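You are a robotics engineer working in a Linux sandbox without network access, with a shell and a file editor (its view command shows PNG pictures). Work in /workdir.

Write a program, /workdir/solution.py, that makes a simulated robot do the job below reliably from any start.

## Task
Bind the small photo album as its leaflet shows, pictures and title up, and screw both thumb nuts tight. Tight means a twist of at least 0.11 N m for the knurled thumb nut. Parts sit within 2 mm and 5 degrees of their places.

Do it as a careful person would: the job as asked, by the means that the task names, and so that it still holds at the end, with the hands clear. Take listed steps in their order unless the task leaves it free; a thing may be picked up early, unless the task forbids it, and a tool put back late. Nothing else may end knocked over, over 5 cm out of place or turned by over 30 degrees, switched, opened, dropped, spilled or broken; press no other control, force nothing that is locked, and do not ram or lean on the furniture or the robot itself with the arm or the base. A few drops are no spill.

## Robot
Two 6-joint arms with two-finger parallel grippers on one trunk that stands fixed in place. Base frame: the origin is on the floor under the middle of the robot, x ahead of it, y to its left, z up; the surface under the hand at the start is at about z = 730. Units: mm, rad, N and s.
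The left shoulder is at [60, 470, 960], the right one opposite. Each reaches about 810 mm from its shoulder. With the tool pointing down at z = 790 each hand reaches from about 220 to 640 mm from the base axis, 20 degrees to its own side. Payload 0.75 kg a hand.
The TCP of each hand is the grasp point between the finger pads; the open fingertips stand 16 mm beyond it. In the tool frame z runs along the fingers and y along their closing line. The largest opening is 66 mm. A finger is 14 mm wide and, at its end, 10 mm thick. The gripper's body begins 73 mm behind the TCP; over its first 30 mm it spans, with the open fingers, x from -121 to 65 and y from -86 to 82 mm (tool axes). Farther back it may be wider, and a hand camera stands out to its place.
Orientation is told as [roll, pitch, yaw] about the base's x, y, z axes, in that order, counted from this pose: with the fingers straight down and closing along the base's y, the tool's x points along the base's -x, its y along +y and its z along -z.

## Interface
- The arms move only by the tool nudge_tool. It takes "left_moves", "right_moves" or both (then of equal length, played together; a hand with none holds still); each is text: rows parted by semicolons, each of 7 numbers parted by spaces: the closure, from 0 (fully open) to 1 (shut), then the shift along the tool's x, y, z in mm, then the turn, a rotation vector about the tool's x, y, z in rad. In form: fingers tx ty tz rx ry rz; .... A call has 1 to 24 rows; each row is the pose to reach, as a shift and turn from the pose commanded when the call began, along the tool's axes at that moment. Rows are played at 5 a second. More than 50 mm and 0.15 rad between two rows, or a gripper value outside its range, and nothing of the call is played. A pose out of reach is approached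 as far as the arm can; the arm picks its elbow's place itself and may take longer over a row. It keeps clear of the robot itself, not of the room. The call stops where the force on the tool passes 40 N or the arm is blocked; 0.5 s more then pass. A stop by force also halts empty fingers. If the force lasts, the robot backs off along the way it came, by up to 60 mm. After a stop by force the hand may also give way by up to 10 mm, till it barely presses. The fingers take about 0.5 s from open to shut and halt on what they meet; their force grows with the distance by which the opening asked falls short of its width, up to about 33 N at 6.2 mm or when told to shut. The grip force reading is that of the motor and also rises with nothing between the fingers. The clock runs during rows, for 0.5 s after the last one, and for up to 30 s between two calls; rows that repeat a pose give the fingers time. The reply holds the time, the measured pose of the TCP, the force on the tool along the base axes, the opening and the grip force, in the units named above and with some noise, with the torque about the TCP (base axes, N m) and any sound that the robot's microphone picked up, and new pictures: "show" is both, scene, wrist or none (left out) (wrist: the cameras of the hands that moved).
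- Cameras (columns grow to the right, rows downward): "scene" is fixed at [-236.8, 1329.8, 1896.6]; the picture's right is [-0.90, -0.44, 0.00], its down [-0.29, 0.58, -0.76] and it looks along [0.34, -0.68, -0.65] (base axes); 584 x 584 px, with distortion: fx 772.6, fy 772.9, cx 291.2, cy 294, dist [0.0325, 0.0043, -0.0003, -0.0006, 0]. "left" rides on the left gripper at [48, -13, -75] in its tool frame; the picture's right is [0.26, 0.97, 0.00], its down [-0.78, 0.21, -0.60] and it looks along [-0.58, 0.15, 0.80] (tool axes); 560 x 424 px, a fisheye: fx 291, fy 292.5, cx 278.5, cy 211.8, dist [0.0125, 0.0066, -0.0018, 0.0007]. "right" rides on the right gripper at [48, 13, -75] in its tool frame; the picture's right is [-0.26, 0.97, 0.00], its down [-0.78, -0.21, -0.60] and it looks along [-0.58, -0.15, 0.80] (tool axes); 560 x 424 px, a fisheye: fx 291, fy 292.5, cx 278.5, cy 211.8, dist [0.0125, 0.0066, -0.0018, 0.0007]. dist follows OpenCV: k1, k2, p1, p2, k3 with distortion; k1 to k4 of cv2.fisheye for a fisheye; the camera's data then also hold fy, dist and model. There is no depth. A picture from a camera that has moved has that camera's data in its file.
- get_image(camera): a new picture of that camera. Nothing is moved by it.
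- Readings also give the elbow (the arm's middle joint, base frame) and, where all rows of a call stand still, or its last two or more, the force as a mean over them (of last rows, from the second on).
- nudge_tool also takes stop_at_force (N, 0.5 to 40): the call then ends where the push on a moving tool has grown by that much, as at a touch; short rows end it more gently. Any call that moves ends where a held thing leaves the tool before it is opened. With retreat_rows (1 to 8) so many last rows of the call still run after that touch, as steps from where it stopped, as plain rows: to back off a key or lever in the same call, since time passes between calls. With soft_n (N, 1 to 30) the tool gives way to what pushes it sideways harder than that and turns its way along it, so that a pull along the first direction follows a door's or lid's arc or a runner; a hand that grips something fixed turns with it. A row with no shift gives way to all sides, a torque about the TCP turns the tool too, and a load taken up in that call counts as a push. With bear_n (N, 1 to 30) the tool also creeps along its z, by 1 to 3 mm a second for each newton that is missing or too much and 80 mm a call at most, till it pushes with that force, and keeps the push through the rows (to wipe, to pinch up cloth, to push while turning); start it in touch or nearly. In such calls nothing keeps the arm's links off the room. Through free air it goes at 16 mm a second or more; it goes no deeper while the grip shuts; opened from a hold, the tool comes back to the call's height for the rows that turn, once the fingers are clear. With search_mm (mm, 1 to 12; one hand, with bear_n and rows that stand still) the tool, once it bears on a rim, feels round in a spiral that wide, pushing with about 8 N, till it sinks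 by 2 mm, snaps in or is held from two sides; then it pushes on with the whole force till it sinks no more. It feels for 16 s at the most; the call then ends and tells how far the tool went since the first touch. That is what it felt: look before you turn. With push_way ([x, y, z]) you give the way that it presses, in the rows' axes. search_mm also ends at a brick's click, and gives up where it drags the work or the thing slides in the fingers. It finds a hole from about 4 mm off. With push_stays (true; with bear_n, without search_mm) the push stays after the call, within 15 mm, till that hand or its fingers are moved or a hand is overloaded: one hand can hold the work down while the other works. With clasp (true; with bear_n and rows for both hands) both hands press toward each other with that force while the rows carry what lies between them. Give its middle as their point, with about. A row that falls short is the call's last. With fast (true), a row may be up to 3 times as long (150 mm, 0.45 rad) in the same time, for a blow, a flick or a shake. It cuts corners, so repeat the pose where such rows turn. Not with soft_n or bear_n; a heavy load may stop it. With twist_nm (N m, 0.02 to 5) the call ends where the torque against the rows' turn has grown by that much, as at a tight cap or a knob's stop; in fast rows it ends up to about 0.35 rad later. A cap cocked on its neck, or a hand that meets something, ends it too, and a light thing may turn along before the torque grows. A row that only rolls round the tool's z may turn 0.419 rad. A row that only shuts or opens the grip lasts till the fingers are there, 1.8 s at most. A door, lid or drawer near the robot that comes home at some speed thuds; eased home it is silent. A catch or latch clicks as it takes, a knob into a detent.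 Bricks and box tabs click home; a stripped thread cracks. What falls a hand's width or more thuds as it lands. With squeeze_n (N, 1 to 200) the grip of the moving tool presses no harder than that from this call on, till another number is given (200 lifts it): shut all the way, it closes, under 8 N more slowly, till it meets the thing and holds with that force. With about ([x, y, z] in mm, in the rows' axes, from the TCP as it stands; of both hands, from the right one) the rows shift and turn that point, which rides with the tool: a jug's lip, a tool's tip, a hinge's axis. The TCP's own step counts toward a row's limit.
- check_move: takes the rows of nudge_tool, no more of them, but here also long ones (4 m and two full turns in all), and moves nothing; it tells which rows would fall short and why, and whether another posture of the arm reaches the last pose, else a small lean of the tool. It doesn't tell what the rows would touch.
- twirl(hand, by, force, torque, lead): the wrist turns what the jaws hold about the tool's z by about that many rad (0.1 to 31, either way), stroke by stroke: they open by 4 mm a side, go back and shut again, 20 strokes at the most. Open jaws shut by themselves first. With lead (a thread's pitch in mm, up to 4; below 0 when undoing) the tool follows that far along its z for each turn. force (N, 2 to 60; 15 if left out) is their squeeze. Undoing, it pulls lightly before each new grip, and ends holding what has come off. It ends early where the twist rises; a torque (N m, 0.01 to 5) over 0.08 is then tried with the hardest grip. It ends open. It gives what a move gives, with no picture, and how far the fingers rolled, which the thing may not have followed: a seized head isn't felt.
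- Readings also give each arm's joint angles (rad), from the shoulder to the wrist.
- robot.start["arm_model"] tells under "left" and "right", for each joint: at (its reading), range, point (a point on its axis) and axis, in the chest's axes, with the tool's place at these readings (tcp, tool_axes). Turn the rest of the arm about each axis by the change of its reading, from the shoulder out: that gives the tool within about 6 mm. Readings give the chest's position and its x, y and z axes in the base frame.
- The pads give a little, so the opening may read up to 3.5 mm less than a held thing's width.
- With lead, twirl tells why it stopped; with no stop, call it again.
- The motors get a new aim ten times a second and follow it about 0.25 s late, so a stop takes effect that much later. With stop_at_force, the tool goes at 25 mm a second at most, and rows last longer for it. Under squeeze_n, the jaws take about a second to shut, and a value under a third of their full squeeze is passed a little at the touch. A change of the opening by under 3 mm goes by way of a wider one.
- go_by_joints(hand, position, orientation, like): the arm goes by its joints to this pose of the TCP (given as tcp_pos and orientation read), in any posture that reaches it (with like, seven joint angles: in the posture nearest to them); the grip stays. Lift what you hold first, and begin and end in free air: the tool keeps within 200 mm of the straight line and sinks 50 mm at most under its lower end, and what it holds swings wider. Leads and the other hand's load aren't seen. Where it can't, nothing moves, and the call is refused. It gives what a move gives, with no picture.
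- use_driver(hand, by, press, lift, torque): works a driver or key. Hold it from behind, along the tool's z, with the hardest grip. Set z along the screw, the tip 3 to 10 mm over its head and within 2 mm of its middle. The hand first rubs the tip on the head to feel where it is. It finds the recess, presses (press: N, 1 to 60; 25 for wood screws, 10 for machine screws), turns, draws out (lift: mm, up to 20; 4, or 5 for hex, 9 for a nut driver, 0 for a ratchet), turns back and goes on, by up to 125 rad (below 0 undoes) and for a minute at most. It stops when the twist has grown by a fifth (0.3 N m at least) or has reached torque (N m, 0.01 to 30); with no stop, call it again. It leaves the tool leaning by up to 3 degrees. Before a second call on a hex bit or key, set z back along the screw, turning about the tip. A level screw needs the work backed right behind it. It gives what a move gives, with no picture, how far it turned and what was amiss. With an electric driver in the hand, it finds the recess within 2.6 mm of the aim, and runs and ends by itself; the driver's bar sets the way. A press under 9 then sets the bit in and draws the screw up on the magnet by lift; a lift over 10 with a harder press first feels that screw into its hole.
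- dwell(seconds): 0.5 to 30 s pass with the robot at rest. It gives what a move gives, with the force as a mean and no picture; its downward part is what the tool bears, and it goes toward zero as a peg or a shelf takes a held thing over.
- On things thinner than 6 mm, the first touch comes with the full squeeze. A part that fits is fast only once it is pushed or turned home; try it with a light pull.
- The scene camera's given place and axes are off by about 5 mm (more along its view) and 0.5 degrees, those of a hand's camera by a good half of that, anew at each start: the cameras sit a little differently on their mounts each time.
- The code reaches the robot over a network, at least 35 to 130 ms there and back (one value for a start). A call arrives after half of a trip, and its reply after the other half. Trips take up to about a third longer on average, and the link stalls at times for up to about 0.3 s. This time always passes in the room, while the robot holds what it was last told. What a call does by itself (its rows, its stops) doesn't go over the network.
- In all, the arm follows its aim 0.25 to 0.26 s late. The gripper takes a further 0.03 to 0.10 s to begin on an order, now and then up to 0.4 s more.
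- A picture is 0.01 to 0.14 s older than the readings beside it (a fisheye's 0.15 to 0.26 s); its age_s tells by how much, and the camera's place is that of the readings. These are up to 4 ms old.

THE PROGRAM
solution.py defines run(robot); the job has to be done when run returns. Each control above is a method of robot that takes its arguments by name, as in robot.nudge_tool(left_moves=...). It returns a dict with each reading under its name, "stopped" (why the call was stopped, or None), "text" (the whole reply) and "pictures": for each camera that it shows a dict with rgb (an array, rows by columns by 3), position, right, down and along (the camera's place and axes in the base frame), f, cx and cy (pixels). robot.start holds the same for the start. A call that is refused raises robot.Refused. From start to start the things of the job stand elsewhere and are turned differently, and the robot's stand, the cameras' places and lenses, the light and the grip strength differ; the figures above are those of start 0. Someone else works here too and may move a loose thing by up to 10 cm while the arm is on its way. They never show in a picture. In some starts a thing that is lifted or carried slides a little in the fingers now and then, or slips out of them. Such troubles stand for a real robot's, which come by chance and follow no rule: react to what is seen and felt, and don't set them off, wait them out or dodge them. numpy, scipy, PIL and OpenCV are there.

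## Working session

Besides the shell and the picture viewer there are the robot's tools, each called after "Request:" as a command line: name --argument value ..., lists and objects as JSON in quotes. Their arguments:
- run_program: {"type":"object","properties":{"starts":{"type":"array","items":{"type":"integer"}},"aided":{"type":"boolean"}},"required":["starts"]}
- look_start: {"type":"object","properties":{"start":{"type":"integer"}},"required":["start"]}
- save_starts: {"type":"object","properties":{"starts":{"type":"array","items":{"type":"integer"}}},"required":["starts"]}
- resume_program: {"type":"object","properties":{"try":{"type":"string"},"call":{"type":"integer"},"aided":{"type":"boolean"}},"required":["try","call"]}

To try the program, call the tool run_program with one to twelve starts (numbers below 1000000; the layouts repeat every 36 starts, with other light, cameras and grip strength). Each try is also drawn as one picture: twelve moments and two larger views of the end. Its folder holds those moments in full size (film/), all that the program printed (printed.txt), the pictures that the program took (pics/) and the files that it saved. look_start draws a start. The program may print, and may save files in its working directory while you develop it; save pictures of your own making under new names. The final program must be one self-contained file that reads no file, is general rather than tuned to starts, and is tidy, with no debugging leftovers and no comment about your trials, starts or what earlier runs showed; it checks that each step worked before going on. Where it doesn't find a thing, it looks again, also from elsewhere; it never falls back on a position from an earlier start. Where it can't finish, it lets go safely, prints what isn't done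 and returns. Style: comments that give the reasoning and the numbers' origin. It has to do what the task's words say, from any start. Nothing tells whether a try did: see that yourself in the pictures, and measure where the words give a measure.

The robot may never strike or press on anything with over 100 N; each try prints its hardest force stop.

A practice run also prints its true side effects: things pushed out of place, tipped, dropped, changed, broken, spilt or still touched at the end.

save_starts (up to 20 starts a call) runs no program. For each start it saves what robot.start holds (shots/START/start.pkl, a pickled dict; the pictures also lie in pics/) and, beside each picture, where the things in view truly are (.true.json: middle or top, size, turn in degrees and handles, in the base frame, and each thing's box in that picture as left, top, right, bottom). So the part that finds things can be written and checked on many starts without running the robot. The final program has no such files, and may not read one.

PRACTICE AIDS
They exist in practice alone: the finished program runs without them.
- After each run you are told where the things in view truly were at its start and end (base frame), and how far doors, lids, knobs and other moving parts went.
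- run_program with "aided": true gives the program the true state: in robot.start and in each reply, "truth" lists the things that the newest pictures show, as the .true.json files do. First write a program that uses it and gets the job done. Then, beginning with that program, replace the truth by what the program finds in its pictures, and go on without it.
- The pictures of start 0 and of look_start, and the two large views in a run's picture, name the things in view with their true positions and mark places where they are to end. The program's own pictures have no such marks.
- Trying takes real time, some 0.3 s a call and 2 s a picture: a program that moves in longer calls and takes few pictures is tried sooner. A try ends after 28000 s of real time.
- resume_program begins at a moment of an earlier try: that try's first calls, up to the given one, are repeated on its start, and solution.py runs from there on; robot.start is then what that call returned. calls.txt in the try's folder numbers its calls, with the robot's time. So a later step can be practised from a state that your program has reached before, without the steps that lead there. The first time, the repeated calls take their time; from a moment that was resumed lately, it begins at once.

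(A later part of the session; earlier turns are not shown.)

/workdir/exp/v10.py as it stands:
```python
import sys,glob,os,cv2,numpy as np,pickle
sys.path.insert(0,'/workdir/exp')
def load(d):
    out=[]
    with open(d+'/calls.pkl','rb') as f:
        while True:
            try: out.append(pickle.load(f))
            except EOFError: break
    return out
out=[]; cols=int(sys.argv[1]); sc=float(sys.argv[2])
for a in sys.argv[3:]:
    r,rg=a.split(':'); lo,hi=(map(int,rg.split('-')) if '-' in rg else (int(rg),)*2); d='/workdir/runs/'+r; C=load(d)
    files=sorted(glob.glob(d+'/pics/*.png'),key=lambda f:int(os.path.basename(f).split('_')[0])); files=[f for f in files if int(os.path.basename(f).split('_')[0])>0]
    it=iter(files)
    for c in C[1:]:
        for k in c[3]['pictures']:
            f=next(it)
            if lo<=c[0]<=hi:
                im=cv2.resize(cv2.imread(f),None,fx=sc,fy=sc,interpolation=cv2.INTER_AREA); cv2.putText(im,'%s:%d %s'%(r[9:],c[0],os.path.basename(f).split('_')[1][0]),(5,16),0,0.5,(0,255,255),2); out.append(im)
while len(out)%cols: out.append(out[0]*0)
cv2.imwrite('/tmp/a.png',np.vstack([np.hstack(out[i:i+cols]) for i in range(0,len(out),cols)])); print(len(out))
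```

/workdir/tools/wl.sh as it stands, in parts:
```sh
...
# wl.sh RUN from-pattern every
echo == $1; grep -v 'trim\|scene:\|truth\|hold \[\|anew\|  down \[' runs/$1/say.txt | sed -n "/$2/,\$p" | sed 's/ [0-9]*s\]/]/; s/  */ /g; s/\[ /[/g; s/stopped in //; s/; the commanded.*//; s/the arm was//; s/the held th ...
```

```bash
cd /workdir; ls runs/036_start385/ runs/036_start385/film | head -40; python exp/v10.py 3 0.8 036_start385:218-240; sed -n 1,75p src/d_shapes.py
```

```text
runs/036_start385/:
cal.pkl
calls.pkl
calls.txt
film
film.png
pics
printed.txt
say.txt
solution.py

runs/036_start385/film:
00_0s.png
01_40s.png
02_100s.png
03_158s.png
04_246s.png
05_392s.png
06_548s.png
07_836s.png
08_977s.png
09_1143s.png
10_1409s.png
11_1610s.png
6
# ------------------------------------------------------------------------------ the parts' shapes

# A part's origin is the middle of its underside. For the leaves x runs along the length, and +y
# is the side of the holes. The sizes were measured on the parts.
TABLE, JIG_TOP = 730.0, 744.0
LENGTH, LEAF_WIDTH, SPACER_WIDTH = 170.0, 58.0, 15.0
HOLE_X, HOLE_Y, HOLE_RADIUS = 60.0, 21.5, 3.0
PAGE_BOARD, PAGE_PHOTOS, SPACER, COVER = 2.0, 5.0, 3.0, 4.0     # heights
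POST_TOP = 36.0                                                 # over the back cover's underside
NUT_WIDTH, NUT_HEIGHT, NUT_HEAD = 17.0, 13.0, 8.5               # the head's middle is that high
NUT_RIMS = ((7.6, 13.0), (8.5, 12.1), (8.5, 4.5), (5.5, 0.0))   # radius and height
NUT_SINKS = 3.5                                                 # over a post's tip, to the thread

# What an edge looks like: a step where the part's colour ends, the start of a white border, a
# thin bright line, or the mere end of a colour.
OUTLINE, WHITE, LINE, HUE = range(4)


def rectangle(x0, x1, y0, y1, z, look, wall=0.0, step=4.0, inward=False):
    """Edge points as rows of place (3), outward direction (2), look and the wall's height."""
    rows = []
    for start, end, outward in (((x0, y0), (x1, y0), (0, -1)), ((x0, y1), (x1, y1), (0, 1)),
                                ((x0, y0), (x0, y1), (-1, 0)), ((x1, y0), (x1, y1), (1, 0))):
        length = np.hypot(*np.subtract(end, start))
        count = max(5, int(length / step))
        for share in np.linspace(2.5 / length, 1 - 2.5 / length, count):
            spot = np.add(start, np.subtract(end, start) * share)
            rows.append([*spot, z, *np.multiply(outward, -1 if inward else 1), look, wall])
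    return rows


def ring(count):
    """Level directions, evenly spaced."""
    angles = np.arange(count) * 2 * np.pi / count
    return np.column_stack([np.cos(angles), np.sin(angles), np.zeros(count)])


def holes(y, thickness):
    return [[x + HOLE_RADIUS * c, y + HOLE_RADIUS * s, thickness, -c, -s, OUTLINE, thickness]
            for x in (-HOLE_X, HOLE_X) for c, s, _ in ring(10)]


def patch(length, width, z=0.0, step=4.0, middle=(0, 0)):
    """Points that cover a level rectangle."""
    spans = [at + np.linspace(-size / 2, size / 2, int(size / step) + 2)
             for at, size in zip(middle, (length, width))]
    return grid(*spans, z).reshape(-1, 3)


class Shape:
    """What is known of a kind of flat part: its size, its colour and the edges that show."""

    def __init__(self, name, colour, width, thickness, edges, hole_y=HOLE_Y, length=LENGTH):
        self.name, self.colour, self.hole_y = name, colour, hole_y
        self.length, self.width, self.thickness = length, width, thickness
        self.is_page, self.is_blank = name.endswith("page"), name.endswith("face down")
        self.height = PAGE_PHOTOS if self.is_page else thickness
        edges = np.array(edges, float)
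        self.points, self.looks, self.walls = edges[:, :3], edges[:, 5], edges[:, 6]
        self.outward = np.column_stack([edges[:, 3:5], np.zeros(len(edges))])
        self.holes = np.array([(x, hole_y, 0) for x in (-HOLE_X, HOLE_X)])
        # Points that are sure to show the part's own colour.
        self.core = patch(length - 10, 2, thickness, middle=(0, 0.9 * hole_y))

    def edges_from(self, eye):
        """The edge points for an eye, their outward and lengthwise directions, and which show."""
        points = self.points.copy()
        sight = eye - points
        facing = (sight * self.outward).sum(1) / np.maximum(sight[:, 2], 1)
        # A wall that faces the camera ends at its foot. On a page it is much darker than the top,
        # which makes two close edges, and the raised photos hide the far edges beside them.
        points[:, 2] -= self.walls * ((facing > 0) == (sight[:, 2] > 0))
        usable = (sight[:, 2] > 10) | (self is SPACER_STRIP)    # a spacer's two sides are alike
        if self.is_page:
            hidden = (facing < -0.6) & (points[:, 1] < 10)
```

View /tmp/a.png

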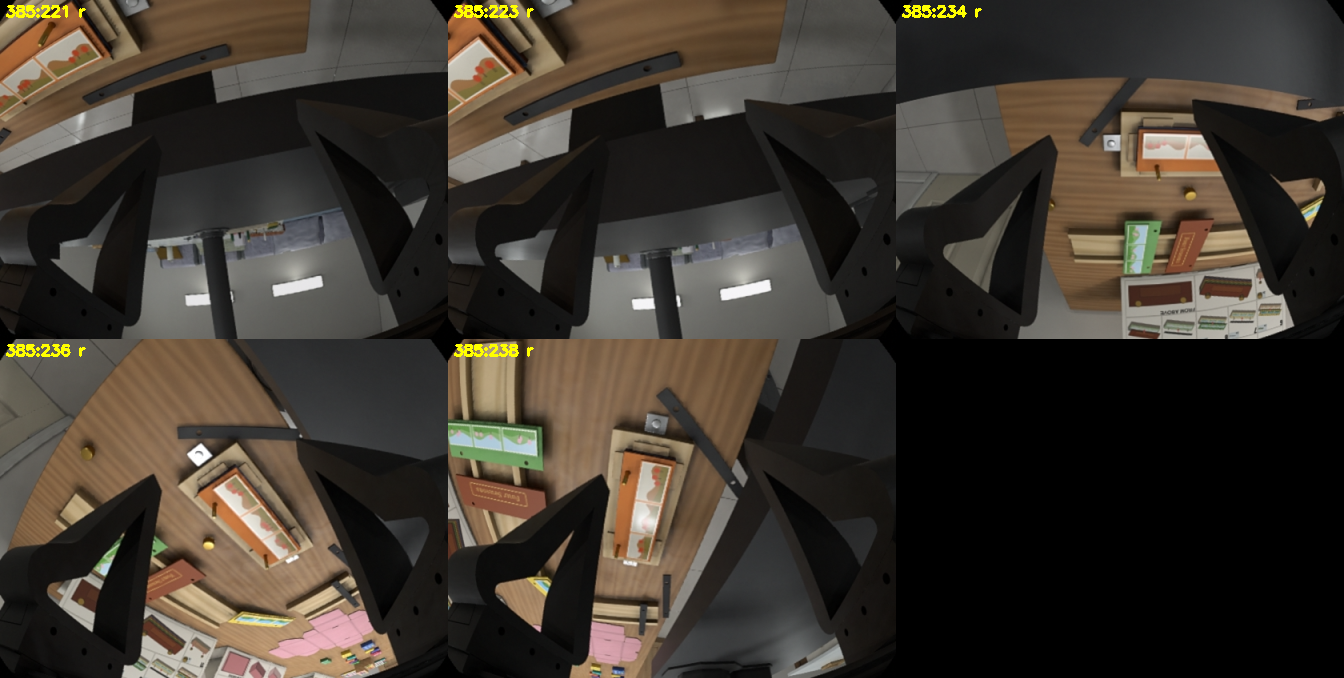

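```bash
cd /workdir; for s in 393 388 391 387 362 380 379 369 363 378; do echo == $s; grep 'SETBACK\|search for' runs/036_start$s/say.txt | sed 's/ [0-9]*s\]/]/; s/; the commanded.*//' | cut -c1-150; done; grep -v 'trim\|truth\|hold \[\|anew\|  down \[\| pull \|closed\| over \| in \[\|PLACED' runs/036_start393/say.txt | sed 's/ [0-9]*s\]/]/; s/  */ /g; s/\[ /[/g; s/; the commanded.*//' | cut -c1-170 | head -120
```

```text
== 393
[110] SETBACK the arm was stopped in row 10 (left hand): the held thing left the tool
[227] SETBACK the fingers missed the spacer 
[270] SETBACK the fingers missed the spacer 
[318] SETBACK the yellow page comes up with the spacer 
[344] SETBACK the fingers missed the spacer 
[376] SETBACK the spacer comes up with the yellow page 
[446] SETBACK the arm was stopped in row 1 (left hand): the held thing left the tool
[542] SETBACK the arm was stopped in row 5 (left hand): the held thing left the tool
[586] SETBACK the spacer comes up with the yellow page 
[611] SETBACK the fingers missed the spacer 
[813] SETBACK the fingers missed the spacer 
[837] SETBACK the fingers missed the spacer 
[933] SETBACK the fingers missed the spacer 
[965] SETBACK the fingers missed the spacer 
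[987] SETBACK the fingers missed the spacer 
== 388
[264] SETBACK the spacer comes up with the yellow page 
[292] SETBACK the spacer has slipped 
[369] SETBACK the yellow page comes up with the spacer 
[492] SETBACK the arm was stopped in row 1 (left hand): the held thing left the tool
[658] search for front cover
== 391
[416] SETBACK the spacer isn't to be seen in the fingers 
[420] SETBACK the arm was stopped in row 24 (left hand): the held thing left the tool
[682] SETBACK the arm was stopped in row 7 (right hand): the held thing left the tool
== 387
[96] search for blue page
[160] SETBACK the blue page comes up with the spacer 
[193] SETBACK the spacer comes up with the blue page 
[266] SETBACK the arm was stopped in row 1 (right hand): the held thing left the tool
[386] search for orange page
== 362
[232] SETBACK the arm was stopped in row 7 (left hand): the held thing left the tool
== 380
[411] SETBACK the arm was stopped in row 17 (left hand): the held thing left the tool
== 379
== 369
[618] search for thumb nut
== 363
== 378
[197] SETBACK the arm was stopped in row 24 (left hand): the held thing left the tool
[452] search for thumb nut
[16] calibrated 19 misfit [1.64 2.35 6.73] [345.7 -4. 744.1 0. 0.1 -90. ]
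[42] calibrated 56 misfit [2.27 4.7 9. ] [337.1 -5.6 744.6 0. 0. -90.9]
[54] calibrated 69 misfit [2.3 5.03 9.16] [337.7 -4.1 744.4 0. 0. -90.8]
[54] scene: blu [538, 98, 747, 0, 0, 0] n366; spa [354, 145, 732, -17, 0, 23] n359; spa [353, 301, 754, -1, -4, 88] n300; spa [276, 336, 729, -3, 0, 95] n266; spa [436, 2
[56] PLAN Grasp blue page left cost 0.5 at [538.3 98.2 746.8 -0.5 -0.1 0.1] n366 off 15 tilt 5 ask -0 lift 0.0 direct
[91] DONE blue page
[91] PLAN Grasp spacer left cost 2.4 at [276.2 335.6 729.3 -2.7 0.4 95. ] n266 off 15 tilt -15 ask -3 lift 3.3 direct
[110] ! nudge_tool stopped in row 10 (left hand): the held thing left the tool
[110] SETBACK the arm was stopped in row 10 (left hand): the held thing left the tool
[120] scene: spa [398, 27, 733, 20, 0, 85] n227; spa [355, 144, 731, -15, 0, 23] n170; spa [354, 300, 757, 3, -4, 88] n300; spa [436, 272, 748, 10, 1, 95] n200; ora [538,
[120] PLAN Grasp spacer left cost 4.8 at [354.7 144.5 730.8 -15.1 -0. 22.6] n170 off 45 tilt 35 ask -15 lift 1.7 
[127] PLAN Grasp spacer left cost 0.8 at [352.9 143. 731.7 -14. -0.7 22.3] n151 off 25 tilt 4 ask -14 lift 0.4 direct
[165] DONE spacer
[167] PLAN Grasp orange page right cost 0.3 at [537.8 -169.5 747.2 -0.5 -0.4 -0.1] n546 off 15 tilt 0 ask 0 lift 0.0 direct
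[203] DONE orange page
[205] PLAN Grasp yellow page left cost 0.4 at [388.9 235.3 749.3 -0.3 -1.1 33.9] n410 off 55 tilt -19 ask -0 lift 0.0 
[211] PLAN Grasp spacer left cost 11.0 at [398.9 26. 731. 17.1 -0.3 84.9] n104 off 75 tilt 45 ask 17 lift 5.3 
[225] ! nudge_tool stopped in row 1 (left hand): the force on the tool passed its limit at 49 N (the readings are from after the stop)
[227] SETBACK the fingers missed the spacer 
[237] scene: spa [353, 302, 754, 0, -5, 90] n300; spa [398, 26, 731, 0, 0, 85] n201; spa [437, 271, 747, 15, 0, 95] n114; yel [389, 236, 749, -1, -1, 34] n269; gre [539, 
[237] PLAN Pull spacer left cost 12.4 at [398.2 26.5 730.9 0.2 0.1 84.9] n201 off -75 tilt 32 ask 0 [-19.92 1.78 -0. ]
[246] hook [-0.1 -0.9 -2.8 0.2 -0.1 -0.3]
[257] PLAN Grasp spacer left cost 9.7 at [392. 27.2 735.5 34.8 -0.9 90. ] n196 off 75 tilt 44 ask 33 lift 0.3 
[270] SETBACK the fingers missed the spacer 
[280] scene: spa [392, 28, 736, 34, -1, 90] n175; spa [353, 302, 754, 1, -5, 90] n124; spa [437, 271, 748, 15, 1, 94] n116; yel [389, 236, 749, -1, -1, 33] n283; gre [540
[280] PLAN Grasp spacer left cost 11.9 at [392. 28. 736.1 34. -0.7 90. ] n175 off -75 tilt -24 ask -32 lift 4.0 
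[286] PLAN Grasp yellow page left cost 0.4 at [388.5 235.2 748.9 -0.9 -0.7 33.8] n153 off 5 tilt 39 ask 0 lift 0.0 
[295] PLAN Grasp spacer left cost 4.1 at [351. 301.4 756.2 -12.3 -4. 91.2] n83 off 25 tilt 14 ask 12 lift 0.0 
[312] rider? yellow page up 50 0.46 down 4 0.04
[318] SETBACK the yellow page comes up with the spacer 
[329] scene: spa [351, 300, 755, 2, -4, 90] n261; spa [436, 272, 750, 17, 0, 95] n132; spa [392, 29, 738, 35, 0, 90] n105; yel [388, 234, 750, -2, -1, 33] n213; gre [540,
[329] PLAN Grasp spacer left cost 11.1 at [391.8 28.7 738.2 35.4 -0.4 89.7] n105 off 75 tilt 15 ask 33 lift 4.5 
[344] SETBACK the fingers missed the spacer 
[354] scene: spa [392, 27, 732, -6, 0, 90] n148; spa [436, 272, 748, 17, 1, 94] n116; spa [351, 300, 754, 2, -4, 90] n111; yel [387, 234, 749, -2, -1, 33] n285; gre [538,
[354] PLAN Grasp yellow page left cost 0.4 at [387.2 234.2 749. -1.5 -1.3 33.4] n285 off 15 tilt 44 ask 0 lift 0.0 
[370] rider? spacer up 17 0.38 down 0 0.00
[370] rider? spacer up 2 0.03 down 2 0.04
[376] SETBACK the spacer comes up with the yellow page 
[386] scene: spa [350, 301, 754, -12, -4, 90] n226; spa [436, 272, 749, 17, 0, 95] n164; spa [393, 27, 732, -2, 0, 90] n108; yel [386, 236, 749, -1, -1, 33] n312; gre [53
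[386] PLAN Grasp yellow page left cost 1.1 at [386.4 235.7 749.2 -1.4 -1.2 32.9] n312 off 55 tilt -9 ask -0 lift 0.0 
[403] rider? spacer up 23 0.56 down 1 0.03
[403] rider? spacer up 0 0.00 down 30 0.32
[404] parting [431.2 158. 893.7 90. 75. 180. ] [5. 75. 0. 0. -0. 57.4] way [0.71 0.71 0. ] 16 H [-54. 0.] B [7.17 78.32]
[420] taken spacer [-8.5 -1.6 0.4 0.3 -0.4 0.9] 13.9 23.4
[427] taken blue page [-0.6 -0.6 0.1 -0.1 -0.3 0.2] 57.2 23.1
[434] ! nudge_tool stopped in row 1 (left hand): the held thing left the tool
[446] SETBACK the arm was stopped in row 1 (left hand): the held thing left the tool
[459] scene: spa [392, 27, 730, -1, 0, 90] n149; spa [435, 271, 750, 16, 1, 95] n98; yel [454, 177, 742, 2, 7, -147] n84; gre [538, -80, 748, 0, 0, 0] n340; fro [539, 9, 
[460] PLAN Grasp spacer left cost 4.0 at [435.4 271. 749.9 15.8 0.7 94.6] n98 off 25 tilt 4 ask -16 lift 0.0 
[474] rider? yellow page up 36 0.46 down 51 0.67
[474] lay down [343.5 253.5 746. 0. -0. -70.5]
[485] PLAN Grasp spacer left cost 0.4 at [343.5 253.5 746. 0. -0. -70.5] n95 off 15 tilt -10 ask 0 lift 0.0 direct
[524] DONE spacer
[524] PLAN Grasp yellow page left cost 0.3 at [453.8 173.2 743.8 4.3 6.2 -146. ] n175 off 5 tilt -1 ask -0 lift 0.0 direct
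[541] rider? spacer up 48 0.60 down 29 0.37
[542] ! nudge_tool stopped in row 5 (left hand): the held thing left the tool
[542] SETBACK the arm was stopped in row 5 (left hand): the held thing left the tool
[551] scene: yel [468, 161, 744, 3, 7, -154] n397; spa [558, 231, 739, 1, 4, 60] n116; spa [393, 27, 732, 0, 0, 90] n105; gre [538, -79, 746, 12, 0, 0] n340; fro [538, 8,
[551] PLAN Grasp yellow page left cost 0.1 at [467.6 160.6 743.6 3.4 7.4 -153.8] n397 off 25 tilt -2 ask 0 lift 0.0 direct
[558] PLAN Grasp spacer left cost 20.2 at [392.5 27.1 732. -9.1 -0.7 89.7] n99 off 75 tilt 49 ask -9 lift 8.0 
[565] PLAN Grasp yellow page left cost 0.1 at [467.3 160.1 743.5 4. 7.4 -153.8] n296 off 25 tilt -2 ask 0 lift 0.0 direct
[580] rider? spacer up 52 0.67 down 29 0.35
[580] rider? spacer up 0 0.00 down 0 0.00
[586] SETBACK the spacer comes up with the yellow page 
[596] scene: yel [467, 161, 743, 3, 7, -154] n399; spa [559, 231, 738, 0, 4, 61] n125; spa [394, 27, 732, -12, -1, 90] n72; gre [538, -79, 745, 13, 0, 0] n340; fro [538, 
[596] PLAN Grasp spacer left cost 24.3 at [393.5 27. 731.8 -11.5 -0.6 90.1] n72 off 75 tilt 49 ask -11 lift 8.6 
[609] ! nudge_tool stopped in row 1 (left hand): the force on the tool passed its limit at 47 N (the readings are from after the stop)
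[611] SETBACK the fingers missed the spacer 
[621] scene: yel [467, 161, 744, 3, 7, -154] n384; spa [392, 29, 735, 32, -1, 90] n166; spa [560, 231, 736, -1, 4, 61] n108; gre [540, -94, 744, -12, 1, -179] n128; fro [
[621] PLAN Grasp yellow page left cost 0.1 at [466.6 161.3 744.2 2.9 7.3 -153.9] n384 off 25 tilt -2 ask 0 lift 0.0 direct
[642] rider? spacer up 0 0.00 down 0 0.00
[660] DONE yellow page
[660] PLAN Grasp spacer left cost 4.2 at [560.5 231. 736.3 -1.2 3.5 61. ] n108 off 25 tilt 8 ask -1 lift 0.0 
[674] lay down [551.5 203.5 746. 0. -0. 180. ]
[685] PLAN Grasp spacer left cost 0.0 at [551.5 203.5 746. 0. -0. 180. ] n172 off 25 tilt -0 ask 0 lift 0.0 direct
[719] DONE spacer
[721] PLAN Grasp green page right cost 1.0 at [538.5 -95.7 741.6 -11.5 0.3 -179.1] n138 off 65 tilt 0 ask -0 lift 0.0 direct
[727] PLAN Grasp green page right cost 4.2 at [537.4 -80.1 747.7 0.2 -0.4 -0. ] n286 off 15 tilt 20 ask -0 lift 0.0 
[746] lay down [539.5 -116.5 746. 0. -0. 0. ]
[756] PLAN Grasp green page right cost 0.7 at [539.5 -116.5 746. 0. -0. 0. ] n245 off 15 tilt 5 ask 0 lift 0.0 direct
[794] DONE green page
[796] PLAN Grasp spacer left cost 39.1 at [392.7 22.7 732. -14. 0.3 90.7] n134 off 75 tilt 45 ask -14 lift 10.0 
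[811] ! nudge_tool stopped in row 1 (left hand): the force on the tool passed its limit at 48 N (the readings are from after the stop)
[813] SETBACK the fingers missed the spacer 
[823] scene: spa [393, 28, 735, 33, -1, 90] n184; fro [539, 9, 748, 1, 0, 0] n234; thu [403, -111, 730, 0, -1, 0] n55; thu [277, -131, 730, -3, -2, 0] n76 | rests [[542, 
[823] PLAN Grasp spacer left cost 10.1 at [392.6 27.8 735.3 33.1 -1.1 90.4] n184 off 75 tilt 49 ask 31 lift 0.0 
[837] SETBACK the fingers missed the spacer 
[847] scene: spa [392, 28, 736, 32, -1, 90] n175; fro [539, 9, 748, 1, 0, 0] n222; thu [403, -111, 730, 0, -1, 0] n55; thu [277, -131, 730, -3, -2, 0] n76 | rests [[542, 
[847] PLAN Grasp spacer left cost 12.3 at [392.5 28.2 735.5 32.3 -0.7 90.3] n175 off -75 tilt -29 ask -31 lift 3.4 
[853] PLAN Grasp spacer left cost 16.0 at [392.4 25.4 735.1 32.6 -0.9 90.4] n95 off 75 tilt 49 ask 31 lift 5.0 
[861] PLAN Grasp spacer left cost 11.3 at [391.6 27.2 736.8 30.6 -1. 90.2] n86 off -75 tilt -19 ask -29 lift 4.0 
[869] PLAN Grasp spacer left cost 16.5 at [392.5 25. 735.1 30.5 -0.8 90.3] n78 off 75 tilt 49 ask 29 lift 5.2 
[877] PLAN Pull spacer left cost 15.5 at [391.8 27. 735.5 28. -0.6 90.2] n93 off 73 tilt 40 ask 10 [-27.66 11.6 -0. ]
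[885] unseen
[892] hook [1.4 0.1 1.2 -0.1 0.2 -0.1]
[903] PLAN Grasp spacer left cost 14.0 at [392.3 27.1 735.6 33.9 -1.2 90.4] n200 off 75 tilt 49 ask 32 lift 4.2 
[910] PLAN Grasp spacer left cost 11.2 at [391.4 28.4 736.9 31.9 -1.3 90.3] n97 off -75 tilt -19 ask -30 lift 3.5 
[918] PLAN Grasp spacer left cost 15.3 at [392.5 25.2 735.2 31.7 -1. 90.3] n75 off 75 tilt 49 ask 30 lift 4.8 
[933] SETBACK the fingers missed the spacer 
[943] scene: spa [393, 28, 735, 32, -1, 90] n178; fro [539, 9, 748, 1, 0, 0] n220; thu [403, -111, 730, 0, -1, 0] n57; thu [278, -131, 730, -3, -2, 0] n47 | rests [[542, 
[943] PLAN Grasp spacer left cost 12.3 at [392.8 28.1 734.9 32.4 -0.8 90.3] n178 off -75 tilt -29 ask -31 lift 3.8 
[949] PLAN Grasp spacer left cost 19.6 at [392.4 25.6 734.7 32.6 -1.1 90.4] n96 off 75 tilt 49 ask 31 lift 5.2 
[963] ! nudge_tool stopped in row 1 (left hand): the force on the tool passed its limit at 47 N (the readings are from after the stop)
[965] SETBACK the fingers missed the spacer 
[975] scene: spa [392, 28, 737, 33, -1, 90] n172; fro [539, 9, 748, 1, 0, 0] n224; thu [403, -111, 731, 0, 0, 0] n54; thu [278, -131, 730, -3, -2, 0] n47 | rests [[542, 6
[975] PLAN Grasp spacer left cost 11.5 at [392. 28.3 736.7 33.3 -0.9 90.3] n172 off -75 tilt -19 ask -31 lift 4.2 
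[987] SETBACK the fingers missed the spacer 
[998] scene: spa [392, 28, 736, 32, 0, 90] n179; fro [539, 9, 748, 2, 0, 0] n225; thu [403, -111, 730, 0, -1, 0] n56; thu [278, -131, 730, -3, -2, 0] n47 | rests [[542, 6
[998] PLAN Grasp spacer left cost 15.0 at [392.3 27.9 736.1 32.4 -0.5 90.3] n179 off -75 tilt -25 ask -31 lift 4.1 
[1004] PLAN Grasp spacer left cost 24.6 at [392.7 25.4 735.1 32.8 -0.4 90.4] n81 off 75 tilt 50 ask 31 lift 5.7 
[1012] PLAN Grasp spacer left cost 14.3 at [391.6 27.1 736.8 30.9 -0.8 90.1] n85 off -75 tilt -19 ask -29 lift 4.2 
[1020] PLAN Grasp spacer left cost 22.2 at [392.5 25.1 735.4 31.2 -0.7 90.4] n74 off 75 tilt 49 ask 30 lift 5.1 
[1028] PLAN Pull spacer left cost 17.4 at [391.7 26.8 736.2 29.1 -0.9 90.2] n88 off 75 tilt 39 ask -6 [-27.67 11.58 -0. ]
[1036] unseen
[1043] hook [0.9 -0.6 1.1 -0.1 -0.3 -0.2]
[1054] PLAN Grasp spacer left cost 1.0 at [411.3 31.1 730.9 1.7 -0.2 104.9] n256 off 15 tilt 0 ask -2 lift 3.6 direct
[1091] DONE spacer
[1091] PLAN Grasp front cover left cost 2.7 at [538.3 9.5 746.4 -0.7 -0. 0.3] n395 off 65 tilt 15 ask -0 lift 0.0 direct
[1127] DONE front cover
[1128] PLAN Grasp thumb nut right cost 0.0 at [402.8 -111.3 729.7 -0.6 -0.8 -0.2] n57 off -0 tilt -0 ask -1 lift 0.0 direct
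```

```bash
cd /workdir; sed -n 140,275p src/g_arm.py; cat src/y_dbg.py | sed -n 1,142p
```

```text
        with contextlib.suppress(self.robot.Refused):       # as it is with the other hand close by
            self.read(self.robot.go_by_joints(
                hand=self.side, position=reading[:3, 3].tolist(), orientation=orientation.tolist(),
                like=np.insert(self.joints, 2, 0).tolist()))
            self.aim = aim

    def follow(self, path, free=True):
        """Takes the joints along a path. Their aims first take up the friction, then lead them.

        `free` tells that the hand will touch nothing, so that the move shows the leads.
        """
        before, wanted = self.joints, path[-1] - self.joints
        way, lead = ((wanted > 0).astype(int), range(6)), self.aim - before
        usual = self.leads(path[-1])[way]
        # A joint that is still stuck under the usual lead needs more for a small step.
        stuck = free & ((lead - usual) * wanted > 0) & (abs(wanted) < 0.008)
        needed = np.where(abs(wanted) < LEAST_STEPS, self.aim - path[-1],
                          np.where(stuck, lead, usual))
        self.play([joints + lead + (needed - lead) * min(1.0, (row + 1) / 2)
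                   for row, joints in enumerate([before, *path])])
        # Joints stick and slip, so one move tells little: the leads are a running mean.
        moved = free & ((self.joints - before) * np.sign(wanted) > 0.008)
        self.lessons[way] += moved
        self.learnt[way] += (moved * np.clip(self.aim - self.joints - usual, -0.008, 0.008)
                             / np.minimum(self.lessons[way] + 2, 12))

    def relax(self):
        self.play([self.neutral] * 2)

    def trim(self, place, points, tolerance):
        """Brings points that ride with the tool over the spots where a pose would put them.

        The big joints stick and slip by more than a millimetre, so the wrist alone takes out a
        small miss. Returns how far the worst point still is off.
        """
        for left in range(6, -1, -1):
            tool, jacobian = self.kinematics.jacobian(self.joints)
            misses = (carry(place, points) - carry(self.tool, points))[:, :2]
            worst = np.linalg.norm(misses, axis=1).max()
            if worst < tolerance or not left:
                say('      trim', 6 - left, 'worst %.2f' % worst)  # dbg
                return worst
            if worst > 4:
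                self.glide(place, 3)
                continue
            slopes = np.vstack([(jacobian[:3, 3:].T + np.cross(jacobian[3:, 3:].T, lever)).T[:2]
                                for lever in np.asarray(points) @ tool[:3, :3].T])
            step = np.linalg.solve(slopes.T @ slopes + 400 * np.eye(3), slopes.T @ misses.ravel())
            self.follow([self.joints + np.r_[0, 0, 0, step] * share for share in self.eased(3)])

    @staticmethod
    def eased(rows):
        """Shares of a way that set off and arrive gently, at most 1.6 / rows apart."""
        rows = max(3, int(np.ceil(rows)))
        return (1 - np.cos(np.arange(1, rows + 1) * np.pi / rows)) / 2

    def glide(self, place, pace=20.0, free=True):
        """Goes straight to a pose nearby, at about `pace` mm a row.

        It goes slower where the joints turn by over 4 mrad a millimetre, or the arm would swing.
        """
        start = self.tool
        step = step_between(start, place)

        def path(shares):
            return self.joints_along(stepped(start, step * share) for share in shares)

        turns = abs(path((0.5, 1))[1] - self.joints)
        length = max(np.linalg.norm(step[:3]), turns[:3].max() / 0.004)
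        rows = max(length / pace, np.linalg.norm(step[3:]) / 0.07)
        self.follow(path(self.eased(rows)), free)

    def sink(self, depth, pace):
        """Goes down from where the hand stands, so that a trim is kept, until it may touch."""
        self.glide(backed(self.tool, -depth), pace, free=False)

    def press(self, depth):
        """Lowers the shoulder alone, which drags nothing sideways; returns how far the hand sank.

        A hand that is held up presses with about a newton for each millimetre that it is short.
        """
        height, lever = self.tool[2, 3], self.kinematics.jacobian(self.joints)[1][2, 1]
        step = np.eye(6)[1] * -depth / lever
        self.follow([self.joints + step * share for share in self.eased(3)], free=False)
        return height - self.tool[2, 3]

    def touch_down(self, steps):
        """Presses down in steps of 5 mm until the hand is held up; returns whether it was."""
        return any(self.press(5) < 1.0 for _ in range(steps))

    def roll(self, angle, pace=0.4, **options):
        """Turns the last joint alone, to an angle that counts anticlockwise from its middle."""
        goal = np.r_[self.aim[:5], angle * self.kinematics.unscrews]
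        rows = int(abs(goal[5] - self.aim[5]) / pace) + 1
        return self.play([*np.linspace(self.aim, goal, rows + 1)[1:], goal], **options)

    def swing(self, goal):
        """Turns all joints evenly, which keeps a hand that points down at about its height."""
        way = [self.kinematics.read_pose(joints) for joints in np.linspace(self.joints, goal, 9)]
        steps = np.array([step_between(*pair) for pair in itertools.pairwise(way)])
        rows = 8 * np.linalg.norm(steps.reshape(-1, 2, 3) / [[27], [0.082]], axis=2).max()
        self.follow([self.joints + (goal - self.joints) * share for share in self.eased(rows)])

    def rise(self):
        """Goes up, and forward too if the fingers have reached under the edge of the stand."""
        x, _, z = self.tool[:3, 3]
        if z < TRAVEL_HEIGHT - 10:
            self.glide(pose((max(0.0, 230 - x), 0, TRAVEL_HEIGHT - z)) @ self.tool)

    def travel(self, place):
        """Goes to a pose by way of the travelling height."""
        ways = [raised(place, max(0.0, TRAVEL_HEIGHT - less - place[2, 3])) for less in (0, 20, 40)]
        above = next((way for way in ways if self.reaches(way)), ways[0])
        goal = self.joints_for(above)
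        self.rise()
        self.swing(goal)
        if above[2, 3] > place[2, 3]:
            self.glide(place)

    def park(self):
        """Draws the hand back to its own side, clear of the work and of the other arm."""
        side = np.sign(self.kinematics.shoulder[1])
        self.travel(tool_pose(330, side * 500, 980, np.pi))

    def grip(self, opening, **options):
        self.closure = np.clip(1 - opening / FULL_OPENING, 0, 1)
        self.play([self.aim] * 3, **options)

    def look(self):
        """A picture, taken after the arm has had time to come to rest."""
        picture = self.play([self.aim] * 2, show="wrist")["pictures"][self.side]
        view = View(self.kinematics, picture, self.joints, self.opening)
        if self.cast is not None:
            view.balance(self.cast)
        record(self, 'look', view)  # dbg
        return view
import pickle, time, sys, os, types, io
LOG = []
LIVE = [None]


def say(*a):
    if LIVE[0] is None or LIVE[0].__dict__.get('offline'):
        print(*a)
    else:
        with open('say.txt', 'a') as f:
            print('[%d %.0fs]' % (LIVE[0].n, time.process_time()), *a, file=f)


CAP = 1500


def spy(arm, stroke):
    if 'truth' in arm.robot.start and stroke > 4:
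        r = arm.play([arm.aim] * 2, show='wrist')
        say('      spy', [(t['centre'], t['yaw']) for t in r['truth'] if 'nut' in t['name'] and t['centre'][2] > 770])


def record(arm, what, data):
    if what == 'look':
        data.number = LIVE[0].n
    elif what == 'follow':
        LOG.append(dict(n=LIVE[0].n, h=arm.side, aim=arm.aim, q=arm.joints, **data))


class Tap:
    """Logs the replies (without pictures' pixels) so that a try can be replayed offline."""
    def __init__(self, robot, n=0):
        self.robot, self.n, self.start, self.Refused = robot, n, robot.start, robot.Refused
        LIVE[0] = self
        np.set_printoptions(precision=2, suppress=True, linewidth=200)
        self.keep('start', {}, robot.start)

    def keep(self, name, args, reply):
        slim = dict(reply, pictures={k: {a: b for a, b in p.items() if a != 'rgb'} for k, p in (reply.get('pictures') or {}).items()})
        with open('calls.pkl', 'ab') as f:
            pickle.dump((self.n, name, args, slim), f)

    def __getattr__(self, name):
        def call(**args):
            reply = getattr(self.robot, name)(**args)
            self.n += 1
            self.last_time = reply.get('time', 0)
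            self.keep(name, args, reply)
            sounds = [l for l in reply['text'].split('\n') if 'sound' in l or 'heard' in l]
            if reply.get('stopped') or sounds:
                say('   !', name, str(reply.get('stopped'))[:150], sounds)
            return reply
        return call


def named():
    return {k: v for k, v in [(s.name, s) for s in globals().values() if isinstance(s, Shape)] + [(s.name, s) for s in PAGES]
            + [(k, v) for k, v in globals().items() if isinstance(v, type) and v.__module__ == Shape.__module__]}


def freeze(obj, path):
    names = {id(v): k for k, v in named().items()}

    class P(pickle.Pickler):
        def persistent_id(self, o):
            if o is LIVE[0]:
                return 'robot'
            if isinstance(o, np.ndarray) and o.shape[:2] == (424, 560):
                return 'picture'
            return names.get(id(o))
    with open(path, 'wb') as f:
        P(f).dump(obj)


def thaw(path):
    names = dict(named(), robot=LIVE[0], picture=None)

    class U(pickle.Unpickler):
        def persistent_load(self, k):
            return names[k]
    with open(path, 'rb') as f:
        return U(f).load()


def show(p):
    return np.r_[p[:3, 3], np.degrees(np.arctan2(p[2, 1], p[2, 2])), np.degrees(-np.arcsin(p[2, 0])), np.degrees(yaw_of(p))].round(1)


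def sb(a, b):
    s = step_between(a, b)
    return np.r_[s[:3], np.degrees(s[3:])].round(1)


def tell(scene, arms=None):
    if arms and not LIVE[0].__dict__.get('offline'):
        pickle.dump(([(a.kinematics.errors, a.cast) for a in arms], scene.jig), open('cal.pkl', 'wb'))
    say('  scene:', '; '.join('%s %s n%d' % (p.shape.name[:3], show(p.pose).round().astype(int).tolist(), p.support) for p in scene.parts),
        '| rests', [show(r)[[0, 1, 5]].round().astype(int).tolist() for r, _ in scene.rests])


def describe(p):
    if p is None:
        return 'None'
    g = inverse(p.part.pose) @ p.tool
    return '%s %s %s cost %.1f at %s n%d off %.0f tilt %.0f ask %.0f %s' % (
        type(p).__name__, p.part.shape.name, p.arm.side, p.cost, show(p.part.pose), p.part.support, carry(g, (0, 0, 16))[0] * -np.sign(g[1, 1]),
        np.degrees(tilt_of(p.tool)), np.degrees(g[2, 1]), 'lift %.1f %s' % (p.lift, 'direct' * p.direct) if isinstance(p, Grasp) else p.way)




def start_number():
    import re
    m = re.search(r'start(\d+)', os.getcwd())
    return int(m.group(1)) if m else 0


KNOWN = {19: (2, -68, 45, -70), 20: (2, 54, -11, -63), 24: (0, 59, 8, 70), 27: (0, -51, 21, 38), 28: (2, -11, -56, -37), 32: (2, 2, 41, -42), 33: (2, 9, 73, 54)}


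def topple(job):
    """wedge experiment: the wedged page is due first"""
    global CAP
    k, x, y, yaw = KNOWN[start_number() % 36]
    page = job.scene.of(PAGES[k])[0]
    true = page.pose @ flat_pose(x, y, 0, np.radians(yaw))
    spacer = max(job.scene.of(SPACER_STRIP), key=lambda s: overlap(s.pose, true, 15))
    say('WEDGE', page.shape.name, show(inverse(page.pose) @ spacer.pose), (x, y, yaw), spacer.is_wedged_in(page))
    LEAVES[0] = page.shape
    CAP = 330


def variant(wedge):
    return []


def peek(parting):
    a, b = parting.holder, parting.helper
    r = command({a: [a.aim] * 2, b: [b.aim] * 2}, show='wrist')
    LOG.append(dict(n=LIVE[0].n, hold=parting.hold, grip=parting.grip, wedge=parting.spacer, holder=a.side))
    pickle.dump(LOG, open('log.pkl', 'wb'))
    say('        truth', [(t['name'][:8], t['centre'], t['yaw'], t['tilt']) for t in r.get('truth', []) if t['centre'][2] > 800 and t['centre'][0] < 650])
```

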